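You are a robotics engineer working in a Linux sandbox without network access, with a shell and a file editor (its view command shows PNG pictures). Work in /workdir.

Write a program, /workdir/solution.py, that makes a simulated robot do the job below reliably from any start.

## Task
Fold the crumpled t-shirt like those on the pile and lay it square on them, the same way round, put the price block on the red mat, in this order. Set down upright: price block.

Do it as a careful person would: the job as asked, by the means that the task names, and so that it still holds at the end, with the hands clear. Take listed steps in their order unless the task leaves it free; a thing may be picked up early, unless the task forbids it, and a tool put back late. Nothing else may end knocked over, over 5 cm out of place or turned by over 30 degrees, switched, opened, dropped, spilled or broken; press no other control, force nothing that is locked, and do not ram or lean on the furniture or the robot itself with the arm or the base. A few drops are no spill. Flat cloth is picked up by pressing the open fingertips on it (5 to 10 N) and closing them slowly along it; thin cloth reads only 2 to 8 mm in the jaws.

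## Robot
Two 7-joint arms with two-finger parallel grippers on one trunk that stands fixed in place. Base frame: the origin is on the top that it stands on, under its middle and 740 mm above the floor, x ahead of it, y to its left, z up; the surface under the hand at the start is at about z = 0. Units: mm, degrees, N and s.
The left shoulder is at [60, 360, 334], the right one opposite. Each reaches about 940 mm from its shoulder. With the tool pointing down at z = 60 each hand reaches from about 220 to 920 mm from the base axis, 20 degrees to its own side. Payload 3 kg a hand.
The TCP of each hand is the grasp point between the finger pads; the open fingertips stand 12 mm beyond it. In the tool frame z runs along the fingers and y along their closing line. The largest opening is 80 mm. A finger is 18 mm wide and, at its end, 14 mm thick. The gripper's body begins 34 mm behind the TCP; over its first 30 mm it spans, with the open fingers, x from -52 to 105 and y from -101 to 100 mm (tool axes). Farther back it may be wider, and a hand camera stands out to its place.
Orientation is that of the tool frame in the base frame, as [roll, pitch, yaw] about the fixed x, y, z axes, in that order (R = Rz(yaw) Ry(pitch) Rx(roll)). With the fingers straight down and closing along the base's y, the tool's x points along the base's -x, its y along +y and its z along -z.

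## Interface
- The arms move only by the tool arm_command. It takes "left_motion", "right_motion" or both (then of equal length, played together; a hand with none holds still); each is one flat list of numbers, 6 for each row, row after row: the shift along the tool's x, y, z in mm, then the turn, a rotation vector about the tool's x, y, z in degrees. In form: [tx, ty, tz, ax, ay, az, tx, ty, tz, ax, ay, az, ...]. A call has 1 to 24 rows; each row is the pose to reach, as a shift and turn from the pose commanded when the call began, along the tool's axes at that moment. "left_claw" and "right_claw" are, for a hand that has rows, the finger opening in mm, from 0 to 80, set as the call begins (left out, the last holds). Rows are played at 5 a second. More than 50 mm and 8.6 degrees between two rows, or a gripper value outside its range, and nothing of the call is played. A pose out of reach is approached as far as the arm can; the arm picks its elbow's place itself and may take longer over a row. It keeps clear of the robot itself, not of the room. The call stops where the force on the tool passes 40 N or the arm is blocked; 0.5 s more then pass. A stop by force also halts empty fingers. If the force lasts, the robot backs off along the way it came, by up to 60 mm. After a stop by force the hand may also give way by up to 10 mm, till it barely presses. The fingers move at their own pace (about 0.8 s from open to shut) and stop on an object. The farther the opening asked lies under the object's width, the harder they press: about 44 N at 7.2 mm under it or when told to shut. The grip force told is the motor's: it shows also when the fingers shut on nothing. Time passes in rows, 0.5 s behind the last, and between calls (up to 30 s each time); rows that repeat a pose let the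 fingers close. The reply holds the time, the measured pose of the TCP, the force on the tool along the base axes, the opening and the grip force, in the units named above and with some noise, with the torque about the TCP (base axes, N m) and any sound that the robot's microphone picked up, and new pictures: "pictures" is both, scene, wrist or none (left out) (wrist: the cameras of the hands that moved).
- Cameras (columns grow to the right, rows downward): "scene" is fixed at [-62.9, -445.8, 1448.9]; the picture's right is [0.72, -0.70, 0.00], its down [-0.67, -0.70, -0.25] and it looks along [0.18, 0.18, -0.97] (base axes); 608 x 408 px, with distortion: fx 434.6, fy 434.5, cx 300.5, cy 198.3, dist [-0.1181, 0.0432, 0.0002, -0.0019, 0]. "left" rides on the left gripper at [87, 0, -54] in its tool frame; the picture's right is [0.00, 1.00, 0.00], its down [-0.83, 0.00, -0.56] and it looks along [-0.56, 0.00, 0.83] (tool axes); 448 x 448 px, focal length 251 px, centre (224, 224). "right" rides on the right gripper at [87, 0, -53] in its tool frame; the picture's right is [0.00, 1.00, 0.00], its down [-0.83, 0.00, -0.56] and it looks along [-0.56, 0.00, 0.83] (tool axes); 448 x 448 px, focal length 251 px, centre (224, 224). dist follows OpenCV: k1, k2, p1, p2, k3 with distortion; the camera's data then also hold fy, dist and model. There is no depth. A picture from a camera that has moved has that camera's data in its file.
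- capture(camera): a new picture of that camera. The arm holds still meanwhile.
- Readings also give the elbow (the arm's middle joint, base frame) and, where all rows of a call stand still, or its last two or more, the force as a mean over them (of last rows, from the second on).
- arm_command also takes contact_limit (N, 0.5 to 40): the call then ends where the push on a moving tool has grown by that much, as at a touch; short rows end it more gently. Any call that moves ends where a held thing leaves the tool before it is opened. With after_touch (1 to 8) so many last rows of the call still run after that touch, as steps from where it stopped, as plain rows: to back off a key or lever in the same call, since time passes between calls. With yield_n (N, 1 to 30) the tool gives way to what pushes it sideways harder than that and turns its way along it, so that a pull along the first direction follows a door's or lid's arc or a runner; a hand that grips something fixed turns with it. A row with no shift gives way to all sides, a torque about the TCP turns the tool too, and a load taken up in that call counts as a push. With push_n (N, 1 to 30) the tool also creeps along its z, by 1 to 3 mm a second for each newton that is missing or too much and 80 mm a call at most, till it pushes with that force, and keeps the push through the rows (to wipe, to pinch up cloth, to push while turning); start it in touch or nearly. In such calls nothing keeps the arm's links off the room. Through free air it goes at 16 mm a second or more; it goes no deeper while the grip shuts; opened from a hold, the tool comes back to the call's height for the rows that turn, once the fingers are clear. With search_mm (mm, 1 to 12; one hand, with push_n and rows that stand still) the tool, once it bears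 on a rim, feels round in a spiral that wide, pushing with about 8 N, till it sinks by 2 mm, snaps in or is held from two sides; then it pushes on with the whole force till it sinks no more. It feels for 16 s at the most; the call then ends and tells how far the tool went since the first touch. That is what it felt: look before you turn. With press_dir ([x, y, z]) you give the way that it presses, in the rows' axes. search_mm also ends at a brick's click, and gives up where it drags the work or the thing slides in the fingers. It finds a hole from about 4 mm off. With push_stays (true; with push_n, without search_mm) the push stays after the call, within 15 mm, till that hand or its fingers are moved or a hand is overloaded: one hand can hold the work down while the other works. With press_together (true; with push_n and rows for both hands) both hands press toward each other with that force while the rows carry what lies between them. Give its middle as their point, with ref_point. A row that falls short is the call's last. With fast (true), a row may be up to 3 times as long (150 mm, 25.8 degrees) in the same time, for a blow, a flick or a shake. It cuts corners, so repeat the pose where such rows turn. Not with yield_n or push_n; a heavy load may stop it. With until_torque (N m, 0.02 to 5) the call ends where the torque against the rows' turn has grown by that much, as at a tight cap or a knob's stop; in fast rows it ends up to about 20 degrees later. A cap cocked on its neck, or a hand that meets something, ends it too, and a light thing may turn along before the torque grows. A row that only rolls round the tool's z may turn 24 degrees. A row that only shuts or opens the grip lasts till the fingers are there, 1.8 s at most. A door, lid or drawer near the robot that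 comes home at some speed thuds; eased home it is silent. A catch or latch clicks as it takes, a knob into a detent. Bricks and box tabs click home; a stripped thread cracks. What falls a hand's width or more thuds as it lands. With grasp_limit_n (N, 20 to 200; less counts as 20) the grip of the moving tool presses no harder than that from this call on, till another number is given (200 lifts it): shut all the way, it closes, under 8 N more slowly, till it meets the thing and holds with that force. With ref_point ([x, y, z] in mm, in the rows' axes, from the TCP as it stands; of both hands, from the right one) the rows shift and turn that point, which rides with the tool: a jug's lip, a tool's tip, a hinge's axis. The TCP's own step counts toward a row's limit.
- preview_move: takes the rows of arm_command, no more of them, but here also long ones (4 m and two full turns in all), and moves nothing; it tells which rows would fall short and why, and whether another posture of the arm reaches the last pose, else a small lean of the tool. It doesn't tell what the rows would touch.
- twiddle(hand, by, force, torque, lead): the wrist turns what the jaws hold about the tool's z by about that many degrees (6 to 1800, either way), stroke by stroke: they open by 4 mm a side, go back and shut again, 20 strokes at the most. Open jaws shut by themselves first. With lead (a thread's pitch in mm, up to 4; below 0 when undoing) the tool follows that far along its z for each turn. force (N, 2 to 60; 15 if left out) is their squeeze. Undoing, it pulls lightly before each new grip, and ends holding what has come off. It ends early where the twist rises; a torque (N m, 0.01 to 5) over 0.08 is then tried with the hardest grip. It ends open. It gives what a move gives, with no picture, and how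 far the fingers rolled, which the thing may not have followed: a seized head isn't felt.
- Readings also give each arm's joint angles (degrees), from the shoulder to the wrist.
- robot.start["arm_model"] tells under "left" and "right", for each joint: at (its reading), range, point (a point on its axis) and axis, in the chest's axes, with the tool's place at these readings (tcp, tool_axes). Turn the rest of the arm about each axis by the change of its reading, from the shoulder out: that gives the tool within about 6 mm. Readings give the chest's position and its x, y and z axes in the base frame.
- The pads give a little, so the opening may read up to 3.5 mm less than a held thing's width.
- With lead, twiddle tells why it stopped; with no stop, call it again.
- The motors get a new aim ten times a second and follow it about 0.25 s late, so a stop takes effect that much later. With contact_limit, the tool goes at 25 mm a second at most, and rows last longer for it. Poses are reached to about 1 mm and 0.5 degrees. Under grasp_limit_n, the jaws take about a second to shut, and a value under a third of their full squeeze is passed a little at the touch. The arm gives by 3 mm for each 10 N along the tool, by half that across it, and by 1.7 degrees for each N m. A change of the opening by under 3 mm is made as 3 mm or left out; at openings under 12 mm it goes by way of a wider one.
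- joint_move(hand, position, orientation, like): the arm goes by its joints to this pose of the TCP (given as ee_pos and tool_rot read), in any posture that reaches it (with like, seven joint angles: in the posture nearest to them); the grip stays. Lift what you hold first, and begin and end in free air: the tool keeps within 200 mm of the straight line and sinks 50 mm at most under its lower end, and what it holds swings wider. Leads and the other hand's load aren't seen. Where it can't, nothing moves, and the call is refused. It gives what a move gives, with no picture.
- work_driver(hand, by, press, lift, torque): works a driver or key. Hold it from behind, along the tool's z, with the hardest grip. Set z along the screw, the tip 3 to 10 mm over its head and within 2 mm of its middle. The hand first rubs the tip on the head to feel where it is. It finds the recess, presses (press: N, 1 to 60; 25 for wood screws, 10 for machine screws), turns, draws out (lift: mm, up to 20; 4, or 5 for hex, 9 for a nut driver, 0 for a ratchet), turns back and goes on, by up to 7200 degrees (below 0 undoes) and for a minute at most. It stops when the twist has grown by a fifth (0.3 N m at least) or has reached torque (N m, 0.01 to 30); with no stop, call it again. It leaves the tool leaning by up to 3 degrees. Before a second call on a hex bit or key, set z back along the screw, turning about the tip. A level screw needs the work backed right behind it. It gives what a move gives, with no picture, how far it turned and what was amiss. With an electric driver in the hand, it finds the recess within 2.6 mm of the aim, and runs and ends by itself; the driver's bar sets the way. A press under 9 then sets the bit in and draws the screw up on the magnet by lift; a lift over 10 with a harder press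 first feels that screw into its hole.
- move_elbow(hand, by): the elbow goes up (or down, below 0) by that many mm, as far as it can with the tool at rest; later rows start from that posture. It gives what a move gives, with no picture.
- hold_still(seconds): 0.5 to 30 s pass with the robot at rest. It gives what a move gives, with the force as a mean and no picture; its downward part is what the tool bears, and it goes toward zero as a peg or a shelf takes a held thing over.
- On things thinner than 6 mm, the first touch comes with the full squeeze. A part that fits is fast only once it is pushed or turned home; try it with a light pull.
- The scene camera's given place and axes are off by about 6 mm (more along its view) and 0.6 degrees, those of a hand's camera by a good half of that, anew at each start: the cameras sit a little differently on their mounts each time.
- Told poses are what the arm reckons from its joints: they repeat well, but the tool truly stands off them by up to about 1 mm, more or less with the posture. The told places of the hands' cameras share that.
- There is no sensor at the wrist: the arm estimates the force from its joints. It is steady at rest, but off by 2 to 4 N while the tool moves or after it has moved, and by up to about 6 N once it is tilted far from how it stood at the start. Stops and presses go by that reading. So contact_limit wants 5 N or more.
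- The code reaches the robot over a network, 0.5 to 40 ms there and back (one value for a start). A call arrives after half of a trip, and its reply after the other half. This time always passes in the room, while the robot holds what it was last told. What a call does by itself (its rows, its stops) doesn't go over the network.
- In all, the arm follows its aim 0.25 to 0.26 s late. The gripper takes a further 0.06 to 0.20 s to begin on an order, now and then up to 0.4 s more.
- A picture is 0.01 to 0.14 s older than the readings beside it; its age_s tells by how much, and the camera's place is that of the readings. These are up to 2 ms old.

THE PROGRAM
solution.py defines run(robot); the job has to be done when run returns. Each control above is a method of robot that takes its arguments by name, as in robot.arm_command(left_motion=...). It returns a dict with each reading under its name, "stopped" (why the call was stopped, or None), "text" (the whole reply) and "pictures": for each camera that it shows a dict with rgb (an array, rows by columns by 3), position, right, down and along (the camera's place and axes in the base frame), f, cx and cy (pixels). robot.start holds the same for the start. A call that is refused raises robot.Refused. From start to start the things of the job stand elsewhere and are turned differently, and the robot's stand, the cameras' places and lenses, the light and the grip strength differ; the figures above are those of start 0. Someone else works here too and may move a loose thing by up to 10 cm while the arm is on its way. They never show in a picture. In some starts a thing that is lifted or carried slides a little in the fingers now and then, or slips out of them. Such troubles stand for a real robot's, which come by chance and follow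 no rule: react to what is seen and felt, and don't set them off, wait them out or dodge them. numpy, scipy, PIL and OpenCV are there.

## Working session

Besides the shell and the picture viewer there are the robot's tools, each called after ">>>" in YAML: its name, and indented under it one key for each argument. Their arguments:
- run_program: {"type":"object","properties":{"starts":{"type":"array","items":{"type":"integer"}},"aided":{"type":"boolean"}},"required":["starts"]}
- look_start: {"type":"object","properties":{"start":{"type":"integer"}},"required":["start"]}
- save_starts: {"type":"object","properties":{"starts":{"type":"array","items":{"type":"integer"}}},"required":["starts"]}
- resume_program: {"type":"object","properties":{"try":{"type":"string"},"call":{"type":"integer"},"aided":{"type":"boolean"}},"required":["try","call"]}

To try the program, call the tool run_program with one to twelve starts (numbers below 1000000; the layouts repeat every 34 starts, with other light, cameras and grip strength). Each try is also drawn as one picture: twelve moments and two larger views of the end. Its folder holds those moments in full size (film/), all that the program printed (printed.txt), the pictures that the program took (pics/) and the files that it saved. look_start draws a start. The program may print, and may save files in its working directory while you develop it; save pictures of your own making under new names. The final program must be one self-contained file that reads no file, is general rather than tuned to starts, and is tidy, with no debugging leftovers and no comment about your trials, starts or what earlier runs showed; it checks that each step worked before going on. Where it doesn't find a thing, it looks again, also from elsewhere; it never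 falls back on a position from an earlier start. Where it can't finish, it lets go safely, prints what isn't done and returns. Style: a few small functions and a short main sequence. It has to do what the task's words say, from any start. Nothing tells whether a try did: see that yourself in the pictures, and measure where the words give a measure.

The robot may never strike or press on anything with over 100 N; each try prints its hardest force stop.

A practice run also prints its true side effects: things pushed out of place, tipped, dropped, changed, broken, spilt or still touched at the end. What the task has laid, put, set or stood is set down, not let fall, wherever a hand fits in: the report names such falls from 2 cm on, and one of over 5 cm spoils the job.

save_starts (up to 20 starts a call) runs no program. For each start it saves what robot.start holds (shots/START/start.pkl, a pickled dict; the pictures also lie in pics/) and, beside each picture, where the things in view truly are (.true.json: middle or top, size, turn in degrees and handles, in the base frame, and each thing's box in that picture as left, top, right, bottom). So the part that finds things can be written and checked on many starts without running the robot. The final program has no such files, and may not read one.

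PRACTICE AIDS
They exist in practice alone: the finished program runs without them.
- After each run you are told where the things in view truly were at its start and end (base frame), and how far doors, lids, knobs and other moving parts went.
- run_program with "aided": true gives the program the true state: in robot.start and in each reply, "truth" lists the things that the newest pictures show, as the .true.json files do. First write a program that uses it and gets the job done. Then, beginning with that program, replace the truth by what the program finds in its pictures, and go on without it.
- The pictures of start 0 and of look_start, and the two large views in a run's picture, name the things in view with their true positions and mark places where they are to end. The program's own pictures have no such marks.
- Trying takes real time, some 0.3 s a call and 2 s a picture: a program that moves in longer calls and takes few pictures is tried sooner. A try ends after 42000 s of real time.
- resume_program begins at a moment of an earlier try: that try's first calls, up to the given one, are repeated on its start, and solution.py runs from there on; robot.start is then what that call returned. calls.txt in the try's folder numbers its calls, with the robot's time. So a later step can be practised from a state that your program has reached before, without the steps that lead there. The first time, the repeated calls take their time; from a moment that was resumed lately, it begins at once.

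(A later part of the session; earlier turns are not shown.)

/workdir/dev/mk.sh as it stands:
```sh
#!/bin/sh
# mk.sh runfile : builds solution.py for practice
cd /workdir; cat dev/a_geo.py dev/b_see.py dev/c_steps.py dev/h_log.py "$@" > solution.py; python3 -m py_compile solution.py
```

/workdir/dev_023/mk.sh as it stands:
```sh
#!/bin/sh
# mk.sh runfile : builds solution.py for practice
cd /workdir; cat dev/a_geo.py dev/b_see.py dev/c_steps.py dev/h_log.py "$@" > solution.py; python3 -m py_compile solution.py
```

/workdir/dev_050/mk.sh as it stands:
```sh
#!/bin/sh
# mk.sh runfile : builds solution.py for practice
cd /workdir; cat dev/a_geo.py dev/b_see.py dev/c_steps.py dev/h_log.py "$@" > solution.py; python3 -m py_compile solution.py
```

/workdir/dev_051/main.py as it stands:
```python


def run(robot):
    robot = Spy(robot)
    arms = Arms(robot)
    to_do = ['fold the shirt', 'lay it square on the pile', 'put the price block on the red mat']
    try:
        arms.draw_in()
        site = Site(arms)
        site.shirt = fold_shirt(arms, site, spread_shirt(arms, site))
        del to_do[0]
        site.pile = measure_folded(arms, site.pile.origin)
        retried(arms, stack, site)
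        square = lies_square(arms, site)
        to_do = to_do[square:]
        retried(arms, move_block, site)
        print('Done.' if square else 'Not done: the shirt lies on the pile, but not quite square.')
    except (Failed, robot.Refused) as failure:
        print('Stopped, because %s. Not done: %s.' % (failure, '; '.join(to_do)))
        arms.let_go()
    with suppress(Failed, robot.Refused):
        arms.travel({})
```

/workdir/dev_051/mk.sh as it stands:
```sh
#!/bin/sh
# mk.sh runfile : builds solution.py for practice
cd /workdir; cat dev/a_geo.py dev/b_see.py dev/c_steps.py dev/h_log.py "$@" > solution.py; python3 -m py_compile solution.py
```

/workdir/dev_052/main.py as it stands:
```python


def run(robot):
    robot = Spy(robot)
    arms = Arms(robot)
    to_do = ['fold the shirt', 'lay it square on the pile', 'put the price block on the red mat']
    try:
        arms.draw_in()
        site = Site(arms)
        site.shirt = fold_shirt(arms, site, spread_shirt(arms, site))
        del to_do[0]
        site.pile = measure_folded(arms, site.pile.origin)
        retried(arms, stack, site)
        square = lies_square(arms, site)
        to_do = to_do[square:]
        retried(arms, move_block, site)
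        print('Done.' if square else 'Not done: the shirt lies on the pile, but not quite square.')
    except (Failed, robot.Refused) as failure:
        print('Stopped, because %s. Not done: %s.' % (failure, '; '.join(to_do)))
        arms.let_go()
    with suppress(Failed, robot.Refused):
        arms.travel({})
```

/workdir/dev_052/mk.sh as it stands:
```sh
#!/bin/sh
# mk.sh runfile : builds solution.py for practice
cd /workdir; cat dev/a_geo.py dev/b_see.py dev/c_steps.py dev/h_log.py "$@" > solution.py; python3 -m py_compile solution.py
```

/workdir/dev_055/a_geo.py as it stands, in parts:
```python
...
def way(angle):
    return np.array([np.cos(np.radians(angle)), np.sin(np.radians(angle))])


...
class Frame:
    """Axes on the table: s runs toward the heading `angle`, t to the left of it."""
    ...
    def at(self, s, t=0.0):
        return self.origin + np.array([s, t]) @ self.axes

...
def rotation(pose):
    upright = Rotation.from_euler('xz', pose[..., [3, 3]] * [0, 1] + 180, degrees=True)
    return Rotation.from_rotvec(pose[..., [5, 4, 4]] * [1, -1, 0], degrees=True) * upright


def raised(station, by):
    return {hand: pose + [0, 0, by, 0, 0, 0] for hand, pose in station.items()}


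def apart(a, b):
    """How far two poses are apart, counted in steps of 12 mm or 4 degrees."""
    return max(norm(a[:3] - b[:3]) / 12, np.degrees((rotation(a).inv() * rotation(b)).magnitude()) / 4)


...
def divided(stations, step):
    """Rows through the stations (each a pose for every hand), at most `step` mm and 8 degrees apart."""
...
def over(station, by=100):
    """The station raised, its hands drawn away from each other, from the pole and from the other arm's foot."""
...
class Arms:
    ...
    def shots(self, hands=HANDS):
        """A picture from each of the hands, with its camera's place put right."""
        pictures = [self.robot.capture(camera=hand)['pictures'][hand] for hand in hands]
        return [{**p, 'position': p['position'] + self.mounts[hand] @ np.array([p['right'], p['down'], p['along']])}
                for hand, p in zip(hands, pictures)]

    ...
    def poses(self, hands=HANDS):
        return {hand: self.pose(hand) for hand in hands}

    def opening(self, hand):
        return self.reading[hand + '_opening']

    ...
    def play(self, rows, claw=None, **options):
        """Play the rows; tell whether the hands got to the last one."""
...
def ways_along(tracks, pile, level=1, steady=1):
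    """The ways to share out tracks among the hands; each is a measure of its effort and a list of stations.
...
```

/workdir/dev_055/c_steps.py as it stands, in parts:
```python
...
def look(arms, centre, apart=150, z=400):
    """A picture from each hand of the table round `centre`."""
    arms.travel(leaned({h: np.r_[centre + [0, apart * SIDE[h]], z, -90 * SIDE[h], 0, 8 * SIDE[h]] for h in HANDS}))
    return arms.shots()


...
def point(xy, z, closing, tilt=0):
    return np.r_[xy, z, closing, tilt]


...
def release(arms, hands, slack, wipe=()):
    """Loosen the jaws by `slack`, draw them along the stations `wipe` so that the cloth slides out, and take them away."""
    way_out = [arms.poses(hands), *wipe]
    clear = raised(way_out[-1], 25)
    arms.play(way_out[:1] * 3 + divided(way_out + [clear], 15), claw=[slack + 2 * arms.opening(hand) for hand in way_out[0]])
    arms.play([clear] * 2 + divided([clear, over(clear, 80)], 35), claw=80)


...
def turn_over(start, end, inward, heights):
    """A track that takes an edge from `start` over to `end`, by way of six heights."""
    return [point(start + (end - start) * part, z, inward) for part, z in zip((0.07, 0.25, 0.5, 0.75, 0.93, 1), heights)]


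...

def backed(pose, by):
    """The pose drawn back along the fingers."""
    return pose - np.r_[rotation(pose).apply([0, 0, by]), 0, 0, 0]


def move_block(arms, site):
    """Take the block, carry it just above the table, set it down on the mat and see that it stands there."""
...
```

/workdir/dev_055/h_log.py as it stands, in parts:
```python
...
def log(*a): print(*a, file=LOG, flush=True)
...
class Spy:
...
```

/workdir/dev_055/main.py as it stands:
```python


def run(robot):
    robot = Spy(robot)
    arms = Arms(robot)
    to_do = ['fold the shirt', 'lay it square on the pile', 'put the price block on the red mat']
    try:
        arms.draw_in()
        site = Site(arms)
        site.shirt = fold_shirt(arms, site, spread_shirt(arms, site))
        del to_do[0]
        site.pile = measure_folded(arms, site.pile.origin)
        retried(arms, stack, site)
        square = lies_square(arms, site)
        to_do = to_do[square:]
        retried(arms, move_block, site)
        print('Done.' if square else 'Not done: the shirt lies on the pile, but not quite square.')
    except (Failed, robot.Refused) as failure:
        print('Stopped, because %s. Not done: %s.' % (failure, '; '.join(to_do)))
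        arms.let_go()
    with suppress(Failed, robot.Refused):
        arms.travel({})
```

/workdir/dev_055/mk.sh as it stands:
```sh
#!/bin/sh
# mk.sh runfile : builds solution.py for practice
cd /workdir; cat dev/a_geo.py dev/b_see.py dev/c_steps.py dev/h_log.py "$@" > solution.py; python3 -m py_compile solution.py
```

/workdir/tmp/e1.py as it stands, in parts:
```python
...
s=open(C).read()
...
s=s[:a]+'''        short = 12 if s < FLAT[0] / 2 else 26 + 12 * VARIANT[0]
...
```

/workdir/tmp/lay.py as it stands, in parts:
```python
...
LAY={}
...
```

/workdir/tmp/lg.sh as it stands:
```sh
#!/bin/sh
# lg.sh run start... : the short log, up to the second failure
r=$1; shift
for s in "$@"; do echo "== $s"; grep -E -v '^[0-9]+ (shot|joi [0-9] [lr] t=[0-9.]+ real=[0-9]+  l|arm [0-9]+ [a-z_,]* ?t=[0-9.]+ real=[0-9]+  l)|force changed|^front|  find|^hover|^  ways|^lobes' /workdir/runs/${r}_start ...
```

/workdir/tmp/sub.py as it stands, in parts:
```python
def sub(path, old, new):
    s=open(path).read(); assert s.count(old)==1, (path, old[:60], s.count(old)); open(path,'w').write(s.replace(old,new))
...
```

View /workdir/tmp/v.jpg

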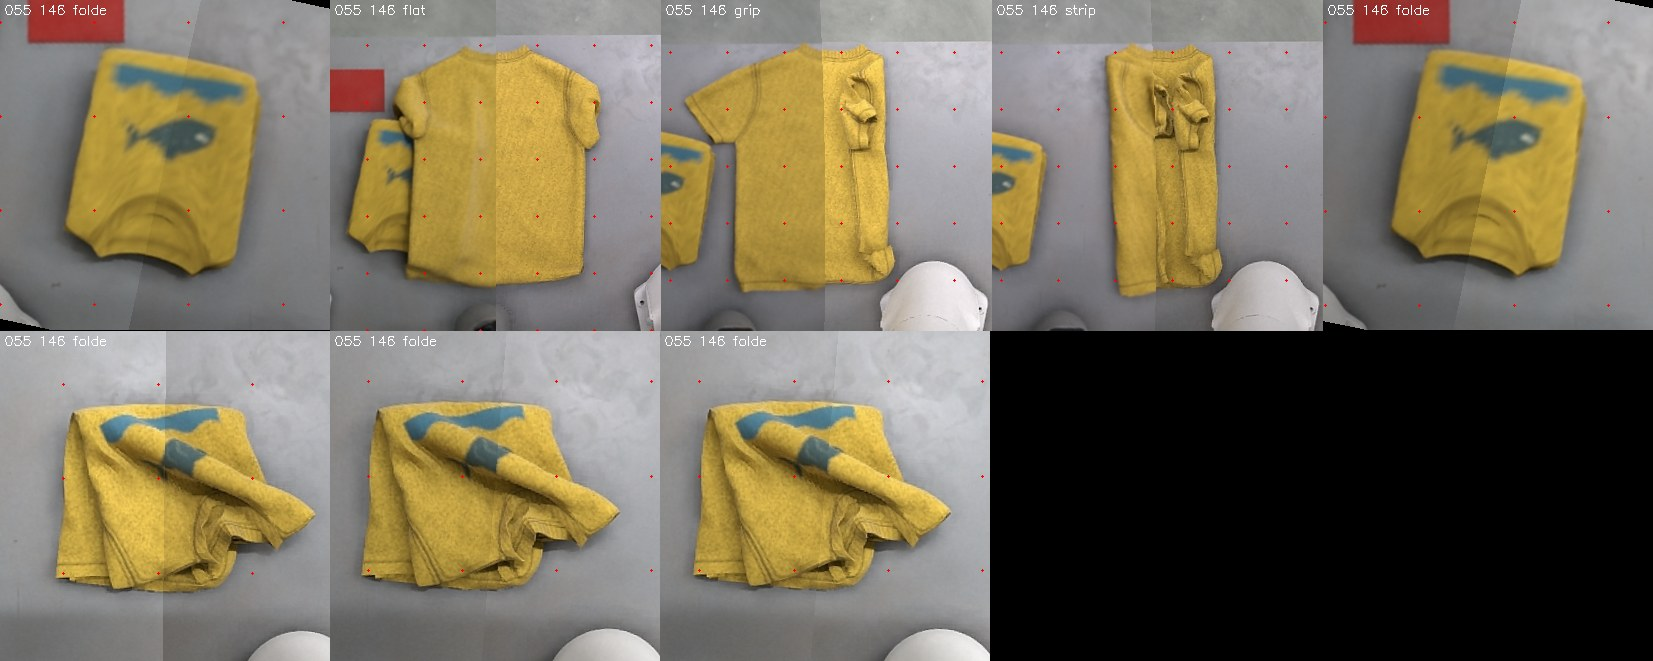

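```bash
cd /workdir; grep -n -A26 '^strip.* -82 w' runs/055_start146/log.txt | cut -c1-230; ls runs/055_start146; ls runs/055_start146/film
```

```text
147:strip [  82. -194.] 3.0 188 0.964 435.0 415 38 -82 w 188
148-  ways [(('l', (90, -90)), 86, 23), (('l', (90, 90)), 99, 25), (('l', (-90, -90)), 127, 51)] 
149-129 joi 0 r t=271.1 real=1461  l(299 -30 400) F2 o79.9 j-13,2,122,-3 r(488 -276 121) F0 o80.1 j6,0,147,0
150-130 joi 0 l t=273.1 real=1462  l(486 -76 121) F-1 o79.9 j27,3,113,3 r(488 -276 121) F0 o80.1 j6,0,147,0
151-132 arm 11  t=275.9 real=1488  l(485 -96 16) F0 o50.0 j42,3,107,1 r(488 -255 16) F4 o50.0 j24,1,143,0
152-133 arm 1  t=276.6 real=1501  l(485 -96 16) F1 o50.0 j42,3,107,1 r(488 -255 16) F4 o50.0 j24,1,143,0
153-134 arm 5  t=278.1 real=1525  l(460 -99 17) F4 o4.2 j40,4,111,1 r(465 -256 17) F4 o2.6 j22,1,148,-1
154-leans 
155-135 arm 22  t=283.1 real=1597  l(230 -104 33) F4 o4.2 j27,14,143,8 r(237 -268 33) F2 o2.4 j5,5,172,-24
156-136 arm 8  t=285.6 real=1632  l(198 -105 68) F0 o20.2 j30,47,141,17 r(207 -271 66) F-1 o16.3 j0,11,169,0
157-137 arm 5  t=287.3 real=1651  l(198 -88 146) F1 o79.9 j16,69,146,30 r(209 -288 147) F-1 o79.6 j-11,13,165,-3
158-138 joi 0 r t=289.3 real=1672  l(198 -89 146) F1 o79.9 j16,69,146,30 r(298 -330 400) F1 o79.6 j-54,8,152,-9
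159-139 joi 0 l t=292.0 real=1680  l(299 -30 400) F0 o79.9 j-13,2,122,-3 r(298 -330 400) F0 o79.6 j-54,8,152,-9
160-140 shot left [([[233, -288, 5], [197, -181, 10], [231, -212, 5], [233, -300, 10]], [240.0, -285.0, 46.0], 0.3, 55.0)]
161-141 shot right [([[233, -288, 5], [197, -181, 10], [231, -212, 5], [233, -300, 10]], [240.0, -285.0, 46.0], 0.3, 55.0)]
162-142 joi 0 r t=294.6 real=1683  l(299 -30 400) F0 o79.9 j-13,2,122,-3 r(329 -640 480) F0 o79.6 j-37,3,135,-9
163-143 joi 0 l t=296.8 real=1684  l(275 82 330) F-2 o79.9 j-26,-2,144,8 r(329 -640 480) F0 o79.6 j-37,3,135,-9
164-144 shot left [([[233, -288, 5], [197, -181, 10], [231, -212, 5], [233, -300, 10]], [240.0, -285.0, 46.0], 0.3, 55.0)]
165-145 joi 0 l t=298.0 real=1685  l(291 161 331) F-1 o79.9 j-34,0,149,6 r(330 -640 480) F1 o79.6 j-37,3,135,-9
166-146 shot left [([[233, -288, 5], [197, -181, 10], [231, -212, 5], [233, -300, 10]], [240.0, -285.0, 46.0], 0.3, 55.0)]
167-folded [249. 129.] 169.0 224x183 top 34
168-147 joi 0 l t=302.8 real=1689  l(330 641 480) F-1 o79.9 j-37,0,135,-11 r(330 -640 480) F1 o79.6 j-37,3,135,-9
169-148 joi 0 r t=307.1 real=1692  l(330 640 480) F-1 o79.9 j-37,0,135,-11 r(315 -247 330) F0 o79.6 j-39,-4,153,3
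170-149 shot right [([[233, -288, 5], [197, -181, 10], [231, -212, 5], [233, -300, 10]], [240.0, -285.0, 46.0], 0.3, 55.0)]
171-150 joi 0 r t=308.2 real=1693  l(330 640 480) F-1 o79.9 j-37,0,135,-11 r(316 -167 330) F0 o79.6 j-32,-1,148,8
172-151 shot right [([[233, -288, 5], [197, -181, 10], [231, -212, 5], [233, -300, 10]], [240.0, -285.0, 46.0], 0.3, 55.0)]
173-folded [ 279. -233.] 175.7 205x273 top 26
calls.txt
film
film.png
log.txt
pics
printed.txt
solution.py
00_0s.png
01_20s.png
02_41s.png
03_61s.png
04_86s.png
05_106s.png
06_135s.png
07_165s.png
08_197s.png
09_240s.png
10_286s.png
11_329s.png
```

```bash
cd /workdir; python3 -c "
from PIL import Image
a=Image.open('runs/055_start146/film/10_286s.png');print(a.size)
a.save('tmp/v.png')"; sed -n 135,138p runs/055_start146/calls.txt | cut -c1-700
```

```text
(640, 400)
135 283.1 s arm_command
136 285.6 s arm_command
137 287.3 s arm_command
138 289.3 s joint_move
```

View /workdir/tmp/v.png

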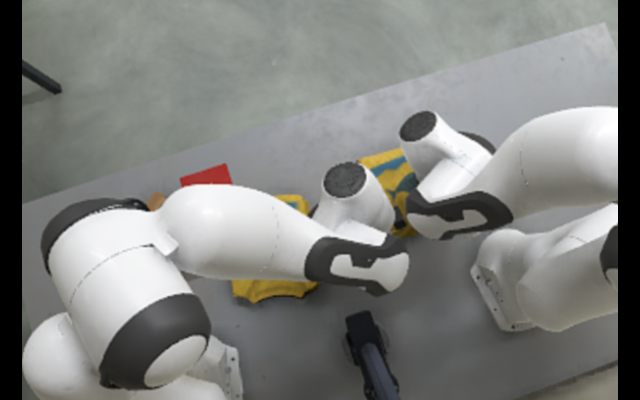

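```bash
cd /workdir; cat dev/r10.py; cat dev/main.py | tail -3; cat tmp/land.py; cat tmp/fin.py; cat tmp/sub.py
```

```text
MOUNTS = {'left': [0.6, 0.5, 6.5], 'right': [2.3, -1.7, 7.0]}
def run(robot):
    robot = Spy(robot); arms = Arms(robot)
    packet = Frame((323, 316), -174.3); packet.size = np.array([222., 185.])
    for pull, tilt, sink, inside in TESTS:
        grip, out = rim_grip(packet, pull, inside), way(pull)
        width = min(norm(rim_grip(packet, pull, 0) - grip) + 18, 80)
        inward = packet.angle + pull + 180
        track = [point(packet.at(*grip + width / 2 * out), 22, inward, tilt), point(packet.at(*grip), 40, inward)]
        try:
            station = arms.start_on(ways_along([track]))[0]
            low = {h: pressing(p, width) - [0, 0, sink, 0, 0, 0] for h, p in station.items()}
            arms.move([raised(low, by) for by in (50, 20, 8, 6, 4, 2, 1, 0, 0)], 30, claw=width)
            hand, = low
            f0, z0 = arms.reading[hand + '_contact_force'][2], arms.pose(hand)[2] - low[hand][2]
            shut = {h: p + np.r_[way(inward) * width / 2, 0, 0, 0, 0] for h, p in low.items()}
            ok = arms.play(divided([low, shut], 12) + [shut] * 2, claw=0)
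            log('TEST', pull, tilt, sink, inside, round(width), 'F', f0, round(z0, 1), '->', ok, arms.reading[hand + '_contact_force'][2], round(arms.pose(hand)[2] - shut[hand][2], 1), 'open', arms.opening(hand))
            up = {h: p + np.r_[-way(inward) * 15, 20, 0, 0, 0] for h, p in shut.items()}
            arms.move([up, up], 20); log('TEST  lifted', arms.opening(hand))
            back = {h: p + np.r_[-way(inward) * 25, 12, 0, 0, 0] for h, p in shut.items()}
            arms.move([back], 20)
            release(arms, [hand], 18, [{h: p + np.r_[-way(inward) * 25, 0, 0, 0, 0] for h, p in back.items()}])
        except Failed as e:
            log('TEST failed', pull, e); arms.let_go()
        if pull in (69, -90): packet = measure_folded(arms, packet.origin, None)
TESTS = [(-69, 6, 1.5, 46), (69, 6, 1.5, 46), (-111, 6, 1.5, 46), (111, 6, 1.5, 46), (90, 6, 1.5, 46), (-90, 6, 1.5, 46)]
        arms.let_go()
    with suppress(Failed, robot.Refused):
        arms.travel({})
# land.py RUN.. : how the packet lands, going by its print, in the pile's measured frame
exec(open('tmp/t1.py').read().split("if __name__")[0])
import re
def mark(P,c,z,keep=None):
    pl=Plan(P,np.array(c),190,cell=1.0,z=z); m=pl.printed()&pl.cloth()
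    if keep is not None: m&=keep(pl.xy)
    b=pl.blobs(m,800); 
    pts=np.vstack([pl.xy[x] for x in b[:2]])
    band=max(b[:2],key=lambda x:box(pl.xy[x])[1]); q=pl.xy[band]; w,v=np.linalg.eigh(np.cov(q.T)); a=heading(v[:,1])+90
    if way(a)@(pts.mean(0)-q.mean(0))<0: a+=180
    return Frame(pts.mean(0),wrap(a))
rows=[]
for d in [d for r in sys.argv[1:] for d in sorted(glob.glob(f'runs/{r}*'))]:
    L=open(d+'/log.txt').read().split('\n'); fs=sorted(f for f in glob.glob(d+'/pics/*.png') if '/000_' not in f); k=0; F=[]; dr=None; sq=''; sh=''; pile=None; st=False
    for l in L:
        if re.match(r'\d+ shot',l): k+=1
        m=re.match(r'folded \[ *(-?\d+)\. +(-?\d+)\.\] (-?[\d.]+) (\d+)x(\d+) top (\d+)',l)
        if m: F.append((k,list(map(float,m.groups()))))
        if l.startswith('stage') and pile is None: pile=F[-2][1]
        if l.startswith('landing'): sh=l; n=len(F)
        if l.startswith('draw'): dr=l
        if l.startswith('square'): sq=l[7:]; e=len(F)
    if not sq: continue
    (k0,v0),(k1,v1)=F[n-1],F[e-1]; PF=Frame(pile[:2],pile[2]); pk=Frame(v0[:2],v0[2])
    try:
        a=mark([load(f) for f in fs[k0-2:k0]],v0[:2],v0[5],lambda xy:(abs(pk.of(xy))<125).all(2)); b=mark([load(f) for f in fs[k1-2:k1]],v1[:2],v1[5])
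    except Exception as x: print(d,x); continue
    turn=wrap(b.angle-a.angle); c=b.at(*a.of(pk.origin))
    lo,hi=np.array([float(x) for x in re.findall(r'-?\d+\.',sq)]).reshape(2,2)
    print(d[5:].replace('_start',' '),dr[5:22].ljust(18),'%dx%d'%(v0[3],v0[4]),'pre %3d'%wrap(pk.angle-PF.angle),'prt %3d'%wrap(a.angle-pk.angle),a.of(pk.origin).round().astype(int),'aim',re.findall(r'-?\d+',sh)[:2],'-> ang %3d'%wrap(pk.angle+turn-PF.angle),'c',PF.of(c).round().astype(int),'sq',((lo+hi)/2).round().astype(int),(hi-lo).astype(int),'pile %dx%d'%(pile[3],pile[4]))
# fin.py RUN : the packet before the pull and the stack after it, with the true pile drawn in
exec(open('tmp/t1.py').read().split("if __name__")[0]); exec(open('tmp/lay.py').read().split("if __name__")[0])
import re
ims=[]
for d in [d for r in sys.argv[1:] for d in sorted(glob.glob(f'runs/{r}*'))]:
    L=open(d+'/log.txt').read().split('\n'); fs=sorted(f for f in glob.glob(d+'/pics/*.png') if '/000_' not in f); k=0; pile=None; drawn=False; last=None; neck=None
    for l in L:
        if re.match(r'\d+ shot',l):
            k+=1
            if '[([' in l: neck=eval(l[l.index('[(['):])[0]
        m=re.match(r'folded \[ *(-?\d+)\. +(-?\d+)\.\] (-?[\d.]+) (\d+)x(\d+) top (\d+)',l)
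        if l.startswith('truepile'): pile=Frame(eval(l[8:])[:2],eval(l[8:])[2])
        if l.startswith('draw'):
            drawn=l; show_=[(last,20,None)] if last else []
        if m:
            v=list(map(float,m.groups())); last=(k,v)
            if pile is None:
                p=LAY[int(d.split('start')[1])%34].get('pile',v[:3]); pile=Frame(p[:2],p[2])
            if drawn:
                for (kk,v),z,pl_ in show_+[(last,52,pile)]:
                    P=[load(f) for f in fs[kk-2:kk]]; pl=Plan(P,np.array(v[:2]),165,cell=1.05,z=z); im=show(pl); txt='%s %dx%d'%(d[5:].replace('_start',' '),v[3],v[4])
                    if pl_:
                        for e,c in ((0,(0,0,255)),(25,(255,0,0))): cv2.polylines(im,[np.int32([px(pl,pile.at(a*(114+e),b*(94+e))) for a,b in ((1,1),(1,-1),(-1,-1),(-1,1))])],True,c,1)
                        txt=drawn[:9]+(' neck %s hem %s'%(pile.of(np.array(neck[1][:2])).round().astype(int),pile.of(np.mean(neck[0][:2],0)[:2]).round().astype(int)) if neck else '')
                    cv2.putText(im,txt,(4,14),0,.45,(255,255,255),1); ims.append(im)
                show_=[]
sheet(ims,1920)
def sub(path, old, new):
    s=open(path).read(); assert s.count(old)==1, (path, old[:60], s.count(old)); open(path,'w').write(s.replace(old,new))
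A,B,C,M,H='dev/a_geo.py','dev/b_see.py','dev/c_steps.py','dev/main.py','dev/h_log.py'
```

```bash
cd /workdir; for s in 153 160 167; do N=60 W=150 sh tmp/lg.sh 055 $s | grep -v '^  grip\|^leans $\|^hem\|^cuffs\|^peep\|preview'; done
```

```text
== 153
trueblock (326.0, 787.0, -123.0)
truepile (177.0, 593.0, 148.0)
folded [177. 592.] 147.8 225x185 top 34
site 469.0 [266. 122.] [67. 0.] 0.0 [[325.0, 791.0]] 
flat [69. 4.] 0.5 319 0.984 430.0
 grip 42 -135 -85 38
 grip 326 -172 -85 49
aside [ 70. -116.] 0.5 [125. 360.]
 grip 42 105 47 46
 grip 326 201 47 103
strip [ 64. -113.] 0.5 188 0.979 431.0 428 48 74 w 186
strip [ 64. -113.] 0.5 188 0.979 431.0 419 40 -82 w 186
folded [177. 591.] 147.6 224x183 top 36
folded [ 300. -114.] 178.7 212x188 top 28
stage False [349. 293.] 147.6 203 (np.float64(-27.5), 1)
stage True [ 4. 889.] 147.6 7 (np.float64(152.5), 0)
cross 65 [345. 241.] 264.0 [ 60. 911.] 265.7 [240. 500.94836426] -152
folded [345. 229.] -96.6 231x195 top 24
draw -152 [-83. -51.] 54
leans [28, 28, 28, 28, 28, 28, 27, 27, 27, 26, 26, 26, 26, 26, 26]
folded [ 63. 914.] -92.5 232x195 top 24
folded [ 6. 885.] 150.3 227x194 top 24
landing [0 0] [-1. -3.]
draw 152 [-82. 34.] 54
leans [-25, -25, -25, -25, -25, -26, -26, -26, -26, -26]
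folded [180. 594.] 137.5 228x208 top 66
square [-114. -113.] [101. 84.]
block ways [(32, (3, 12, 270, 0)), (37, (3, 22, 270, 0)), (37, (3, 12, 270, 14))]
trueblock (316.0, 802.0, -125.0)
trueblock (306.0, 815.0, -125.0)
FAILED move_block the block has been moved
trueblock (273.0, 860.0, -128.0)
block ways [(31, (3, 12, 270, 0)), (36, (3, 22, 270, 0)), (37, (3, 12, 270, 14))]
trueblock (375.0, 574.0, -180.0)
trueblock (376.0, 574.0, -180.0)
on mat [-0. 0.]
== 160
trueblock (386.0, 724.0, 150.0)
truepile (148.0, 555.0, 178.0)
folded [147. 551.] -180.0 224x184 top 36
site 471.0 [172. 129.] [69. 0.] 0.0 [[388.0, 730.0]] 
flat [71. 5.] -1.5 323 0.974 432.0
 grip 42 -136 -85 39
 grip 326 -205 -85 81
aside [ 68. -115.] -1.5 [130. 365.]
 grip 42 105 44 49
 grip 326 194 44 101
strip [ 65. -115.] -0.5 195 0.982 435.0 428 48 80 w 194
strip [ 65. -115.] -0.5 195 0.982 435.0 417 38 -84 w 194
folded [148. 550.] 177.8 223x185 top 36
folded [ 278. -114.] 179.3 237x201 top 20
stage False [-138. 833.] 177.8 205 (np.float64(137.5), 68)
stage True [-138. 833.] 177.8 1 (np.float64(137.5), 0)
cross 51 [360. 130.] 255.6 [120. 870.] 263.3 [280. 459.96691895] -152
folded [356. 130.] -104.7 236x201 top 22
draw -152 [-86. -53.] 54
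leans [24, 24, 24, 24, 24, 24, 24, 23, 23, 23, 23, 22, 22, 22, 22]
folded [118. 864.] -97.9 240x203 top 22
folded [-129. 829.] -180.0 238x200 top 22
landing [ 4 -14] [-2. -2.]
draw 137 [-83. 68.] 65
leans [-30, -30, -30, -30, -30, -31, -31, -31, -31, -31]
folded [152. 562.] 174.8 237x211 top 60
square [-119. -116.] [104. 74.]
block ways [(30, (3, 12, 270, 0)), (34, (0, 30, 330, 0)), (35, (3, 22, 270, 0))]
trueblock (384.0, 722.0, 149.0)
trueblock (373.0, 571.0, -179.0)
trueblock (373.0, 572.0, -180.0)
on mat [-2. 2.]
== 167
trueblock (352.0, 732.0, 74.0)
truepile (68.0, 590.0, -167.0)
folded [ 66. 591.] -166.7 230x187 top 30
site 471.0 [183. 110.] [69. 0.] 0.0 [[355.0, 732.0]] 
 ['left SHORT row 1 (row 1: joint 4 at its end; short by 6.0 mm and 1.0 degrees)', 'right SHORT row 1 (row 1: joint 4 at its end; short by 3.0 mm and 
flat [69. 6.] -1.5 329 0.991 439.0
 grip 42 -138 -87 39
 grip 320 -194 -87 69
aside [ 66. -114.] -1.5 [130. 370.]
 grip 42 106 48 46
 grip 326 171 48 82
strip [ 61. -116.] -2.0 192 0.971 439.0 436 54 68 w 179
strip [ 61. -116.] -2.0 192 0.971 439.0 429 42 -82 w 179
folded [ 66. 591.] -166.7 228x186 top 33
folded [ 291. -129.] 173.7 224x194 top 40
stage False [337. 370.] -166.7 247 (np.float64(-52.5), 46)
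stage True [-119. 847.] -166.7 39 (np.float64(112.5), 0)
cross 48 [360. 241.] 266.8 [ 60. 911.] 265.7 [240. 500.90942383] -152
folded [355. 250.] -96.7 227x201 top 20
draw -152 [-82. -50.] 54
leans [26, 26, 26, 26, 26, 25, 25, 25, 24, 24, 24, 24, 24, 23, 23]
folded [ 62. 912.] -90.0 230x196 top 26
folded [-121. 843.] -167.5 232x197 top 20
landing [0 0] [-3. -1.]
draw 113 [-29. 54.] 66
leans [-35, -35, -35, -36, -36, -36, -36, -37, -37, -37]
folded [ 64. 589.] -161.6 226x222 top 60
square [-108. -102.] [107. 108.]
block ways [(6, (2, 0, 180, 0)), (8, (0, 12, 0, 0)), (8, (2, 12, 180, 0))]
trueblock (374.0, 574.0, 0.0)
trueblock (373.0, 575.0, 0.0)
on mat [-1. 2.]
```

```bash
cd /workdir; cat > dev/r11.py <<'E'
def run(robot):
    robot = Spy(robot); arms = Arms(robot); arms.claws = {'left_claw': 0, 'right_claw': 0}
    hem = Frame((82, -194), 3.0); draw = 133; inward = 183; tracks = []
    for top, t, half in ((420, 77, 79.5), (415, -82, -79.5)):
        flap = 38
        grip, start, end = hem.at(top - flap, t), hem.at(top - flap + draw, t), hem.at(flap - 18 + draw, 1.04 * half)
        lifted = [point(grip, 24, inward)] + [point(xy, 40, inward) for xy in (grip, start) if draw]
        tracks.append([point(grip - 25 * way(inward), 21, inward, 3), *lifted, *turn_over(start, end, inward, (92, 135, 133, 103, 68, 34)),
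                       point(end + (flap - 6) * way(inward), 42, inward, 22)])
    stations = ways_along(tracks, None)[0][1]
    log([{h: p.round().tolist() for h, p in s.items()} for s in stations[-2:]], {h: p.round().tolist() for h, p in arms.poses().items()})
    arms.shots()
    way_out = [arms.poses(), stations[-1]]
    clear = raised(way_out[-1], 25)
    arms.play(way_out[:1] * 3 + divided(way_out + [clear], 15), claw=[12 + 2 * arms.opening(hand) for hand in way_out[0]])
    arms.shots()
    arms.play([clear] * 2 + divided([clear, over(clear, 80)], 35), claw=80)
    arms.shots()
E
sh dev/mk.sh dev/r11.py
```

```text
(no output)
```

>>> resume_program:
  try: "055_start146"
  call: 135
  aided: true

```text
start 146: the program ran to its end; ended at 289 s after 8 calls; force stops 0; side effects: shop shirt is still touched; picture: runs/056_start146/film.png
truly, at the start (base frame, mm): yellow t-shirt middle [282.0, -309.0, 28.0], its own corners (two of the hem, then the upper outer ends) [[341.0, -338.0, 2.0], [328.0, -247.0, 2.0], [303.0, -215.0, 1.0], [310.0, -398.0, 1.0]], the middle of its top edge [188.0, -271.0, 2.0], 21% lying open; price block middle [416.0, 347.0, 17.0], turned -55.0 degrees; red mat top [425.0, 225.0, 3.0], turned 90.0 degrees
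truly, at the end (base frame, mm): yellow t-shirt middle [278.0, -207.0, 23.0], its own corners (two of the hem, then the upper outer ends) [[233.0, -288.0, 8.0], [198.0, -181.0, 11.0], [232.0, -212.0, 5.0], [276.0, -273.0, 5.0]], the middle of its top edge [245.0, -234.0, 77.0], 27% lying open; price block middle [416.0, 347.0, 17.0], turned -55.0 degrees; red mat top [425.0, 225.0, 3.0], turned 90.0 degrees; folded yellow t-shirt middle [250.0, 130.0, 31.0], turned 79.0 degrees
```

```bash
cd /workdir; cut -c1-600 runs/056_start146/log.txt; ls runs/056_start146/pics; python3 -c "
from PIL import Image
import glob
fs=sorted(f for f in glob.glob('runs/056_start146/pics/*.png') if '/000_' not in f)[-6:]
W=Image.new('RGB',(448*3,448*2))
for i,f in enumerate(fs): W.paste(Image.open(f),(448*(i//2),448*(i%2)))
W.save('tmp/v.jpg',quality=88)"
```

```text
trueblock (416.0, 347.0, 35.0)
truepile (250.0, 130.0, 169.0)
  ways [(('l', (90, -90)), 86, 23), (('l', (90, 90)), 99, 25), (('l', (-90, -90)), 127, 51)] 
[{'left': [230.0, -103.0, 34.0, -87.0, -1.0, -14.0], 'right': [239.0, -269.0, 34.0, 93.0, -15.0, -21.0]}, {'left': [199.0, -105.0, 42.0, -87.0, -23.0, -14.0], 'right': [207.0, -270.0, 42.0, 93.0, -33.0, -19.0]}] {'left': [230.0, -104.0, 33.0, -87.0, -1.0, -14.0], 'right': [237.0, -268.0, 34.0, 93.0, -15.0, -20.0]}
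1 shot left [([[263, -283, 8], [219, -183, 13], [253, -210, 5], [323, -247, 9]], [251.0, -194.0, 31.0], 0.25, 43.0)]
2 shot right [([[263, -283, 8], [219, -183, 13], [253, -210, 5], [323, -247, 9]], [251.0, -194.0, 31.0], 0.25, 43.0)]
3 arm 8  t=287.1 real=51  l(199 -104 67) F0 o20.2 j30,48,141,17 r(208 -271 67) F0 o16.3 j1,11,169,0
4 shot left [([[230, -288, 8], [198, -181, 10], [231, -210, 5], [295, -256, 9]], [226.0, -204.0, 44.0], 0.25, 64.0)]
5 shot right [([[230, -288, 8], [198, -181, 10], [231, -210, 5], [295, -256, 9]], [226.0, -204.0, 44.0], 0.25, 64.0)]
6 arm 5  t=288.9 real=67  l(197 -88 147) F-1 o79.9 j16,70,146,29 r(208 -288 147) F1 o79.6 j-12,13,166,-3
7 shot left [([[233, -288, 8], [198, -181, 11], [232, -212, 5], [276, -273, 5]], [245.0, -234.0, 76.0], 0.27, 123.0)]
8 shot right [([[233, -288, 8], [198, -181, 11], [232, -212, 5], [276, -273, 5]], [245.0, -234.0, 77.0], 0.27, 123.0)]
167_left.json
167_left.png
168_right.json
168_right.png
171_left.json
171_left.png
172_right.json
172_right.png
174_left.json
174_left.png
175_right.json
175_right.png
```

View /workdir/tmp/v.jpg

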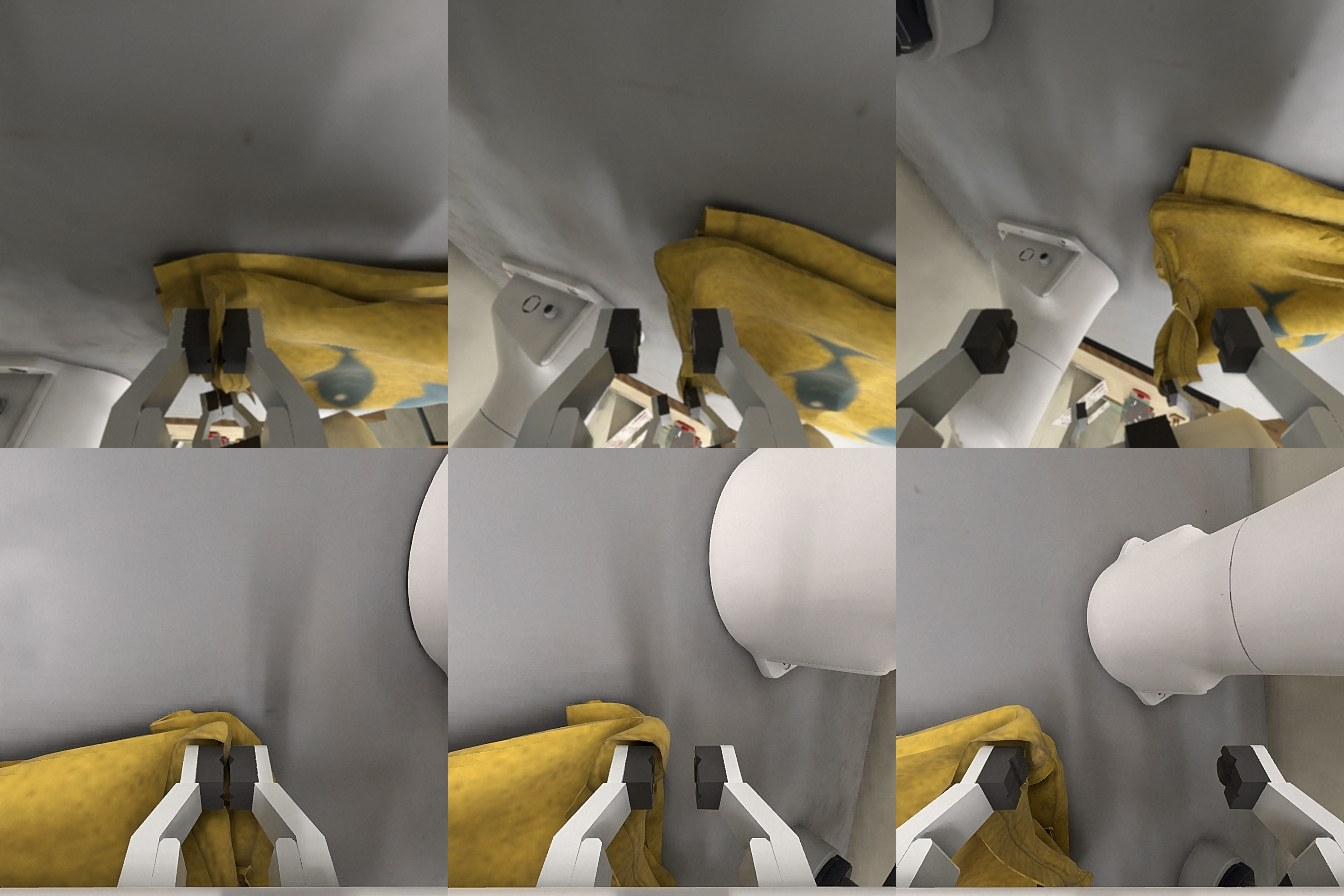

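```bash
cd /workdir; python3 - <<'E'
s=open('dev/r11.py').read()
i=s.index("    arms.shots()\n    way_out")
s=s[:i]+'''    way_out = [arms.poses(), stations[-1]]
    clear = {h: backed(p, 45) for h, p in way_out[-1].items()}
    arms.play(way_out[:1] * 3 + divided(way_out + [clear], 15), claw=[12 + 2 * arms.opening(hand) for hand in way_out[0]])
    arms.shots(['right'])
    arms.play([clear] * 2 + divided([clear, over(clear, 70)], 35), claw=80)
    arms.shots(['right'])
    look(arms, np.array([300, -190]))
'''
open('dev/r11.py','w').write(s)
E
sh dev/mk.sh dev/r11.py
cat > tmp/last.py <<'E'
# last.py RUN N : the last N pictures of a run
from PIL import Image
import glob,sys
fs=sorted(f for f in glob.glob(glob.glob('runs/%s*'%sys.argv[1])[0]+'/pics/*.png') if '/000_' not in f)[-int(sys.argv[2]):]
c=min(4,len(fs)); W=Image.new('RGB',(448*c,448*((len(fs)+c-1)//c)))
for i,f in enumerate(fs): W.paste(Image.open(f),(448*(i%c),448*(i//c)))
W.save('tmp/v.jpg',quality=85)
E
```

```text
(no output)
```

>>> resume_program:
  try: "055_start146"
  call: 135
  aided: true

```text
start 146: the program ran to its end; ended at 293 s after 8 calls; force stops 0; side effects: none; picture: runs/057_start146/film.png
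truly, at the start (base frame, mm): yellow t-shirt middle [282.0, -309.0, 28.0], its own corners (two of the hem, then the upper outer ends) [[341.0, -338.0, 2.0], [328.0, -247.0, 2.0], [303.0, -215.0, 1.0], [310.0, -398.0, 1.0]], the middle of its top edge [188.0, -271.0, 2.0], 21% lying open; price block middle [416.0, 347.0, 17.0], turned -55.0 degrees; red mat top [425.0, 225.0, 3.0], turned 90.0 degrees
truly, at the end (base frame, mm): yellow t-shirt middle [277.0, -195.0, 14.0], its own corners (two of the hem, then the upper outer ends) [[232.0, -288.0, 7.0], [198.0, -182.0, 9.0], [232.0, -210.0, 5.0], [297.0, -255.0, 9.0]], the middle of its top edge [174.0, -210.0, 8.0], 27% lying open; price block middle [416.0, 347.0, 17.0], turned -55.0 degrees; red mat top [425.0, 225.0, 3.0], turned 90.0 degrees; folded yellow t-shirt middle [250.0, 130.0, 31.0], turned 79.0 degrees; folded yellow t-shirt middle [240.0, 132.0, 10.0], turned 76.0 degrees
```

```bash
cd /workdir; grep shot runs/057_start146/log.txt | cut -c1-200; python3 tmp/last.py 057 4
```

```text
2 shot right [([[232, -288, 7], [198, -182, 9], [232, -210, 5], [297, -255, 9]], [174.0, -209.0, 8.0], 0.27, 38.0)]
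4 shot right [([[232, -288, 7], [198, -182, 9], [232, -210, 5], [297, -255, 9]], [174.0, -210.0, 8.0], 0.27, 38.0)]
7 shot left [([[232, -288, 7], [198, -182, 9], [232, -210, 5], [297, -255, 9]], [174.0, -210.0, 8.0], 0.27, 38.0)]
8 shot right [([[232, -288, 7], [198, -182, 9], [232, -210, 5], [297, -255, 9]], [174.0, -210.0, 8.0], 0.27, 38.0)]
```

View /workdir/tmp/v.jpg

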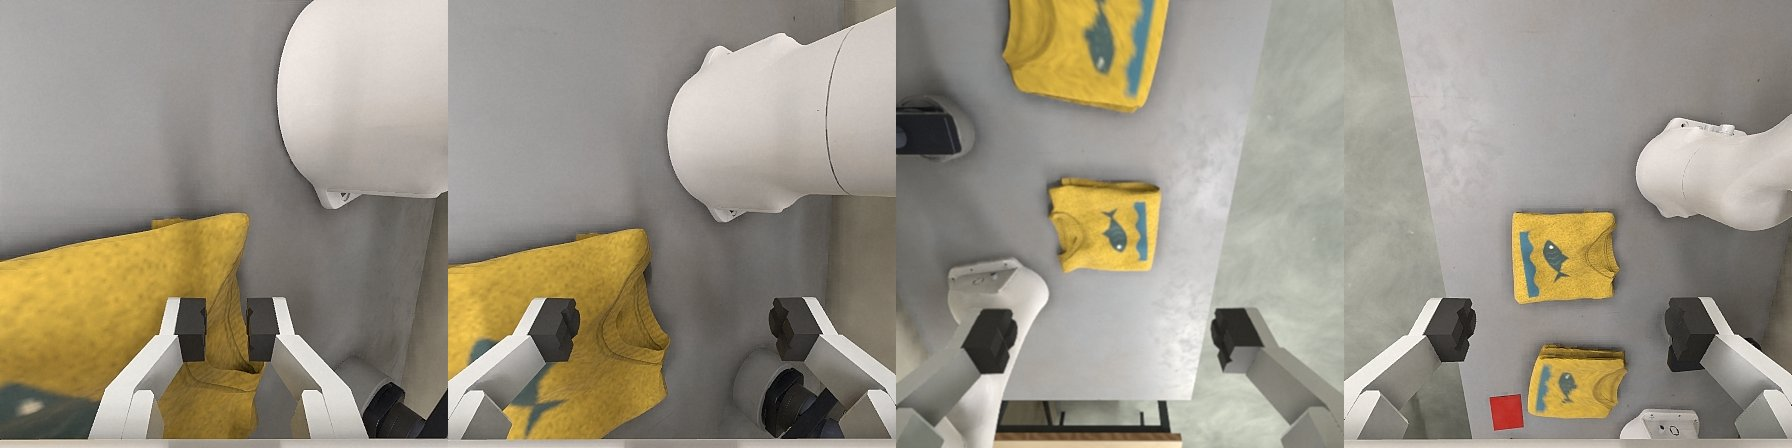

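```bash
cd /workdir; python3 - <<'E'
exec(open('tmp/sub.py').read())
sub(C,"clear = raised(way_out[-1], 25)","clear = {hand: backed(pose, 40) for hand, pose in way_out[-1].items()}")
sub(C,"divided([clear, over(clear, 80)], 35), claw=80)","divided([clear, over(clear, 70)], 35), claw=80)")
sub(C,"and take them away.\"\"\"","and back them out.\"\"\"")
old='''def backed(pose, by):
    """The pose drawn back along the fingers."""
    return pose - np.r_[rotation(pose).apply([0, 0, by]), 0, 0, 0]


'''
sub(C,old,'')
sub(A,"def apart(a, b):",old+"def apart(a, b):")
E
python3 -c "
exec(open('tmp/lay.py').read().split('if __name__')[0])
for k in (2,7,17,20,24,27,28,31,5,21,32,33,9,10,12,23,25): print(k, {a:(np.round(b).tolist() if not isinstance(b,str) else b) for a,b in LAY[k].items()})
" 2>&1 | cut -c1-200; python3 tmp/land.py 052 053 054 055 2>&1 | cut -c1-170 | awk '{l=$2%34; if (l==2||l==7||l==17||l==24||l==27||l==28||l==31||l==5||l==21||l==32||l==33||l==9||l==10||l==12||l==23||l==25) print "L" l, $0}'
```

```text
2 {'pile': [61.0, 572.0, 167.0], 'block': [382.0, 768.0, 27.0], 'mat': [375.0, 575.0, 90.0], 'heap': [143.0, 95.0], 'front': 471, 'kind': 'B'}
7 {'pile': [145.0, 568.0, 162.0], 'block': [374.0, 684.0, -89.0], 'mat': [375.0, 575.0, 90.0], 'heap': [161.0, 88.0], 'front': 471, 'kind': 'B'}
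17 {'pile': [177.0, 593.0, 148.0], 'block': [326.0, 787.0, 147.0], 'mat': [375.0, 575.0, 90.0], 'heap': [266.0, 122.0], 'kind': 'B', 'front': 470}
20 {'pile': [43.0, 563.0, 172.0], 'block': [273.0, 655.0, 165.0], 'mat': [275.0, 525.0, 90.0], 'heap': [121.0, 106.0], 'front': 373, 'kind': 'B'}
24 {'pile': [148.0, 555.0, 178.0], 'block': [386.0, 724.0, 60.0], 'mat': [375.0, 575.0, 90.0], 'heap': [170.0, 127.0], 'front': 469, 'kind': 'B'}
27 {'pile': [127.0, 640.0, -169.0], 'block': [345.0, 818.0, -127.0], 'mat': [325.0, 575.0, 90.0], 'heap': [168.0, 60.0], 'front': 419, 'kind': 'B'}
28 {'pile': [170.0, 565.0, 156.0], 'block': [407.0, 815.0, 102.0], 'mat': [375.0, 575.0, 90.0], 'heap': [185.0, 102.0], 'kind': 'B', 'front': 470}
31 {'pile': [68.0, 590.0, -167.0], 'block': [352.0, 732.0, -16.0], 'mat': [375.0, 575.0, 90.0], 'heap': [182.0, 112.0], 'kind': 'B', 'front': 470}
5 {'pile': [158.0, 601.0, -157.0], 'block': [390.0, 743.0, -70.0], 'mat': [375.0, 575.0, 90.0], 'heap': [196.0, 23.0], 'front': 469, 'kind': 'B'}
21 {'pile': [185.0, 596.0, -174.0], 'block': [392.0, 667.0, -30.0], 'mat': [425.0, 525.0, 90.0], 'heap': [286.0, -9.0], 'kind': 'B', 'front': 520}
32 {'pile': [186.0, 603.0, -158.0], 'block': [401.0, 729.0, 59.0], 'mat': [375.0, 575.0, 90.0], 'heap': [263.0, 155.0], 'front': 469, 'kind': 'B'}
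33 {'pile': [204.0, 548.0, -159.0], 'block': [331.0, 747.0, 28.0], 'mat': [425.0, 525.0, 90.0], 'heap': [303.0, 66.0], 'front': 519, 'kind': 'B'}
9 {'block': [453.0, 296.0, 5.0], 'mat': [425.0, 125.0, 90.0], 'heap': [288.0, -385.0], 'pile': [227.0, 90.0, 158.0], 'front': 517, 'kind': 'C'}
10 {'block': [416.0, 347.0, -55.0], 'mat': [425.0, 225.0, 90.0], 'heap': [282.0, -309.0], 'kind': 'C', 'front': 520}
12 {'pile': [273.0, 151.0, 173.0], 'block': [436.0, 358.0, -60.0], 'mat': [425.0, 225.0, 90.0], 'heap': [315.0, -203.0], 'front': 521, 'kind': 'C'}
23 {'block': [456.0, 343.0, 89.0], 'mat': [425.0, 225.0, 90.0], 'heap': [302.0, -274.0], 'kind': 'C', 'front': 520}
25 {'block': [368.0, 365.0, -135.0], 'mat': [425.0, 225.0, 90.0], 'heap': [299.0, -268.0], 'kind': 'C', 'front': 520}
L2 052 104 137 [-73.  62.] 6  218x188 pre   3 prt   3 [ 64 -11] aim ['0', '-2'] -> ang   4 c [-16   5] sq [ 6 10] [213 193] pile 224x185
L5 052 107 -83 [ -1. -53.] 6  208x194 pre   0 prt   2 [84  4] aim ['-2', '-2'] -> ang   0 c [  0 -15] sq [-5 -8] [194 181] pile 223x186
L7 052 109 142 [-83.  59.] 5  231x194 pre   1 prt  -2 [66 22] aim ['0', '0'] -> ang   0 c [-7  2] sq [-6 -8] [211 189] pile 225x185
L9 052 111 -92 [ -9. -52.] 6  206x192 pre   2 prt   1 [46 18] aim ['0', '0'] -> ang   3 c [-16 -21] sq [ 6 -7] [207 192] pile 226x186
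L17 052 119 147 [-80.  47.] 5  225x198 pre   1 prt   0 [71 -1] aim ['0', '0'] -> ang   9 c [ 3 18] sq [2 6] [213 193] pile 226x185
L31 052 133 116 [-34.  54.] 6  232x196 pre   5 prt   1 [75 10] aim ['0', '0'] -> ang   2 c [-1 21] sq [-4  8] [209 201] pile 228x188
L24 052 58 137 [-77.  64.] 6  232x192 pre   1 prt   3 [71  8] aim ['4', '-12'] -> ang   6 c [ 7 -1] sq [ 5 -6] [214 193] pile 224x184
L21 052 89 -68 [ 16. -57.] 6  220x202 pre   0 prt   2 [103  -6] aim ['0', '0'] -> ang   5 c [  7 -22] sq [ -4 -12] [204 203] pile 223x184
L23 053 125 -83 [ -1. -52.] 6  218x192 pre   0 prt   2 [75 10] aim ['0', '0'] -> ang  10 c [ -2 -19] sq [ -9 -12] [214 196] pile 225x184
L27 053 129 133 [-79.  78.] 6  227x207 pre  76 prt   0 [66  5] aim ['0', '0'] -> ang  -2 c [-14   5] sq [-8 -6] [210 211] pile 225x186
L28 053 130 147 [-81.  48.] 5  227x230 pre   2 prt   4 [ 70 -19] aim ['0', '0'] -> ang   5 c [ 0 13] sq [ 0 10] [207 225] pile 225x184
L32 053 134 -93 [-10. -58.] 6  215x204 pre   0 prt   3 [75 -3] aim ['0', '0'] -> ang   7 c [-13 -16] sq [-16 -12] [210 197] pile 225x185
L33 053 135 -87 [ -4. -56.] 6  222x200 pre   0 prt   6 [79 -4] aim ['-10', '0'] -> ang   3 c [-8 -1] sq [-16   2] [202 193] pile 225x186
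L2 054 138 132 [-66.  64.] 6  225x193 pre   6 prt   0 [52  1] aim ['0', '-2'] -> ang   8 c [-3  8] sq [10  8] [212 210] pile 224x184
L5 054 141 -85 [  2. -54.] 6  235x196 pre   2 prt   0 [63 -2] aim ['-2', '-2'] -> ang   0 c [ 0 -9] sq [-3  3] [208 194] pile 226x186
L7 054 143 137 [-79.  63.] 6  229x190 pre   3 prt   1 [70 -4] aim ['0', '0'] -> ang   9 c [ 7 20] sq [9 5] [214 200] pile 225x186
L9 054 145 -72 [ 13. -54.] 6  222x197 pre   0 prt  -2 [75 10] aim ['0', '0'] -> ang   0 c [20  3] sq [6 0] [202 192] pile 224x183
L12 054 148 -103 [-15. -65.]   223x217 pre   0 prt   5 [70 -3] aim ['0', '0'] -> ang   5 c [-3 -6] sq [ -2 -10] [211 200] pile 224x183
L17 055 153 152 [-82.  34.] 5  227x194 pre   2 prt   0 [66  2] aim ['0', '0'] -> ang  -4 c [-8 -9] sq [ -6 -14] [215 197] pile 224x183
L21 055 157 -68 [ 16. -52.] 6  217x191 pre   0 prt   0 [80 13] aim ['0', '0'] -> ang   0 c [ 14 -34] sq [-2  2] [203 186] pile 226x184
L24 055 160 137 [-83.  68.] 6  238x200 pre   2 prt   2 [51 -6] aim ['4', '-14'] -> ang  -5 c [-22 -26] sq [ -8 -21] [223 190] pile 223x185
L25 055 161 -102 [-12. -55.]   227x199 pre   0 prt   3 [71 -5] aim ['0', '0'] -> ang   0 c [  7 -11] sq [ 0 -6] [206 192] pile 230x188
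L31 055 167 113 [-29.  54.] 6  232x197 pre   0 prt   3 [77  0] aim ['0', '0'] -> ang   6 c [ 3 10] sq [0 3] [215 210] pile 228x186
```

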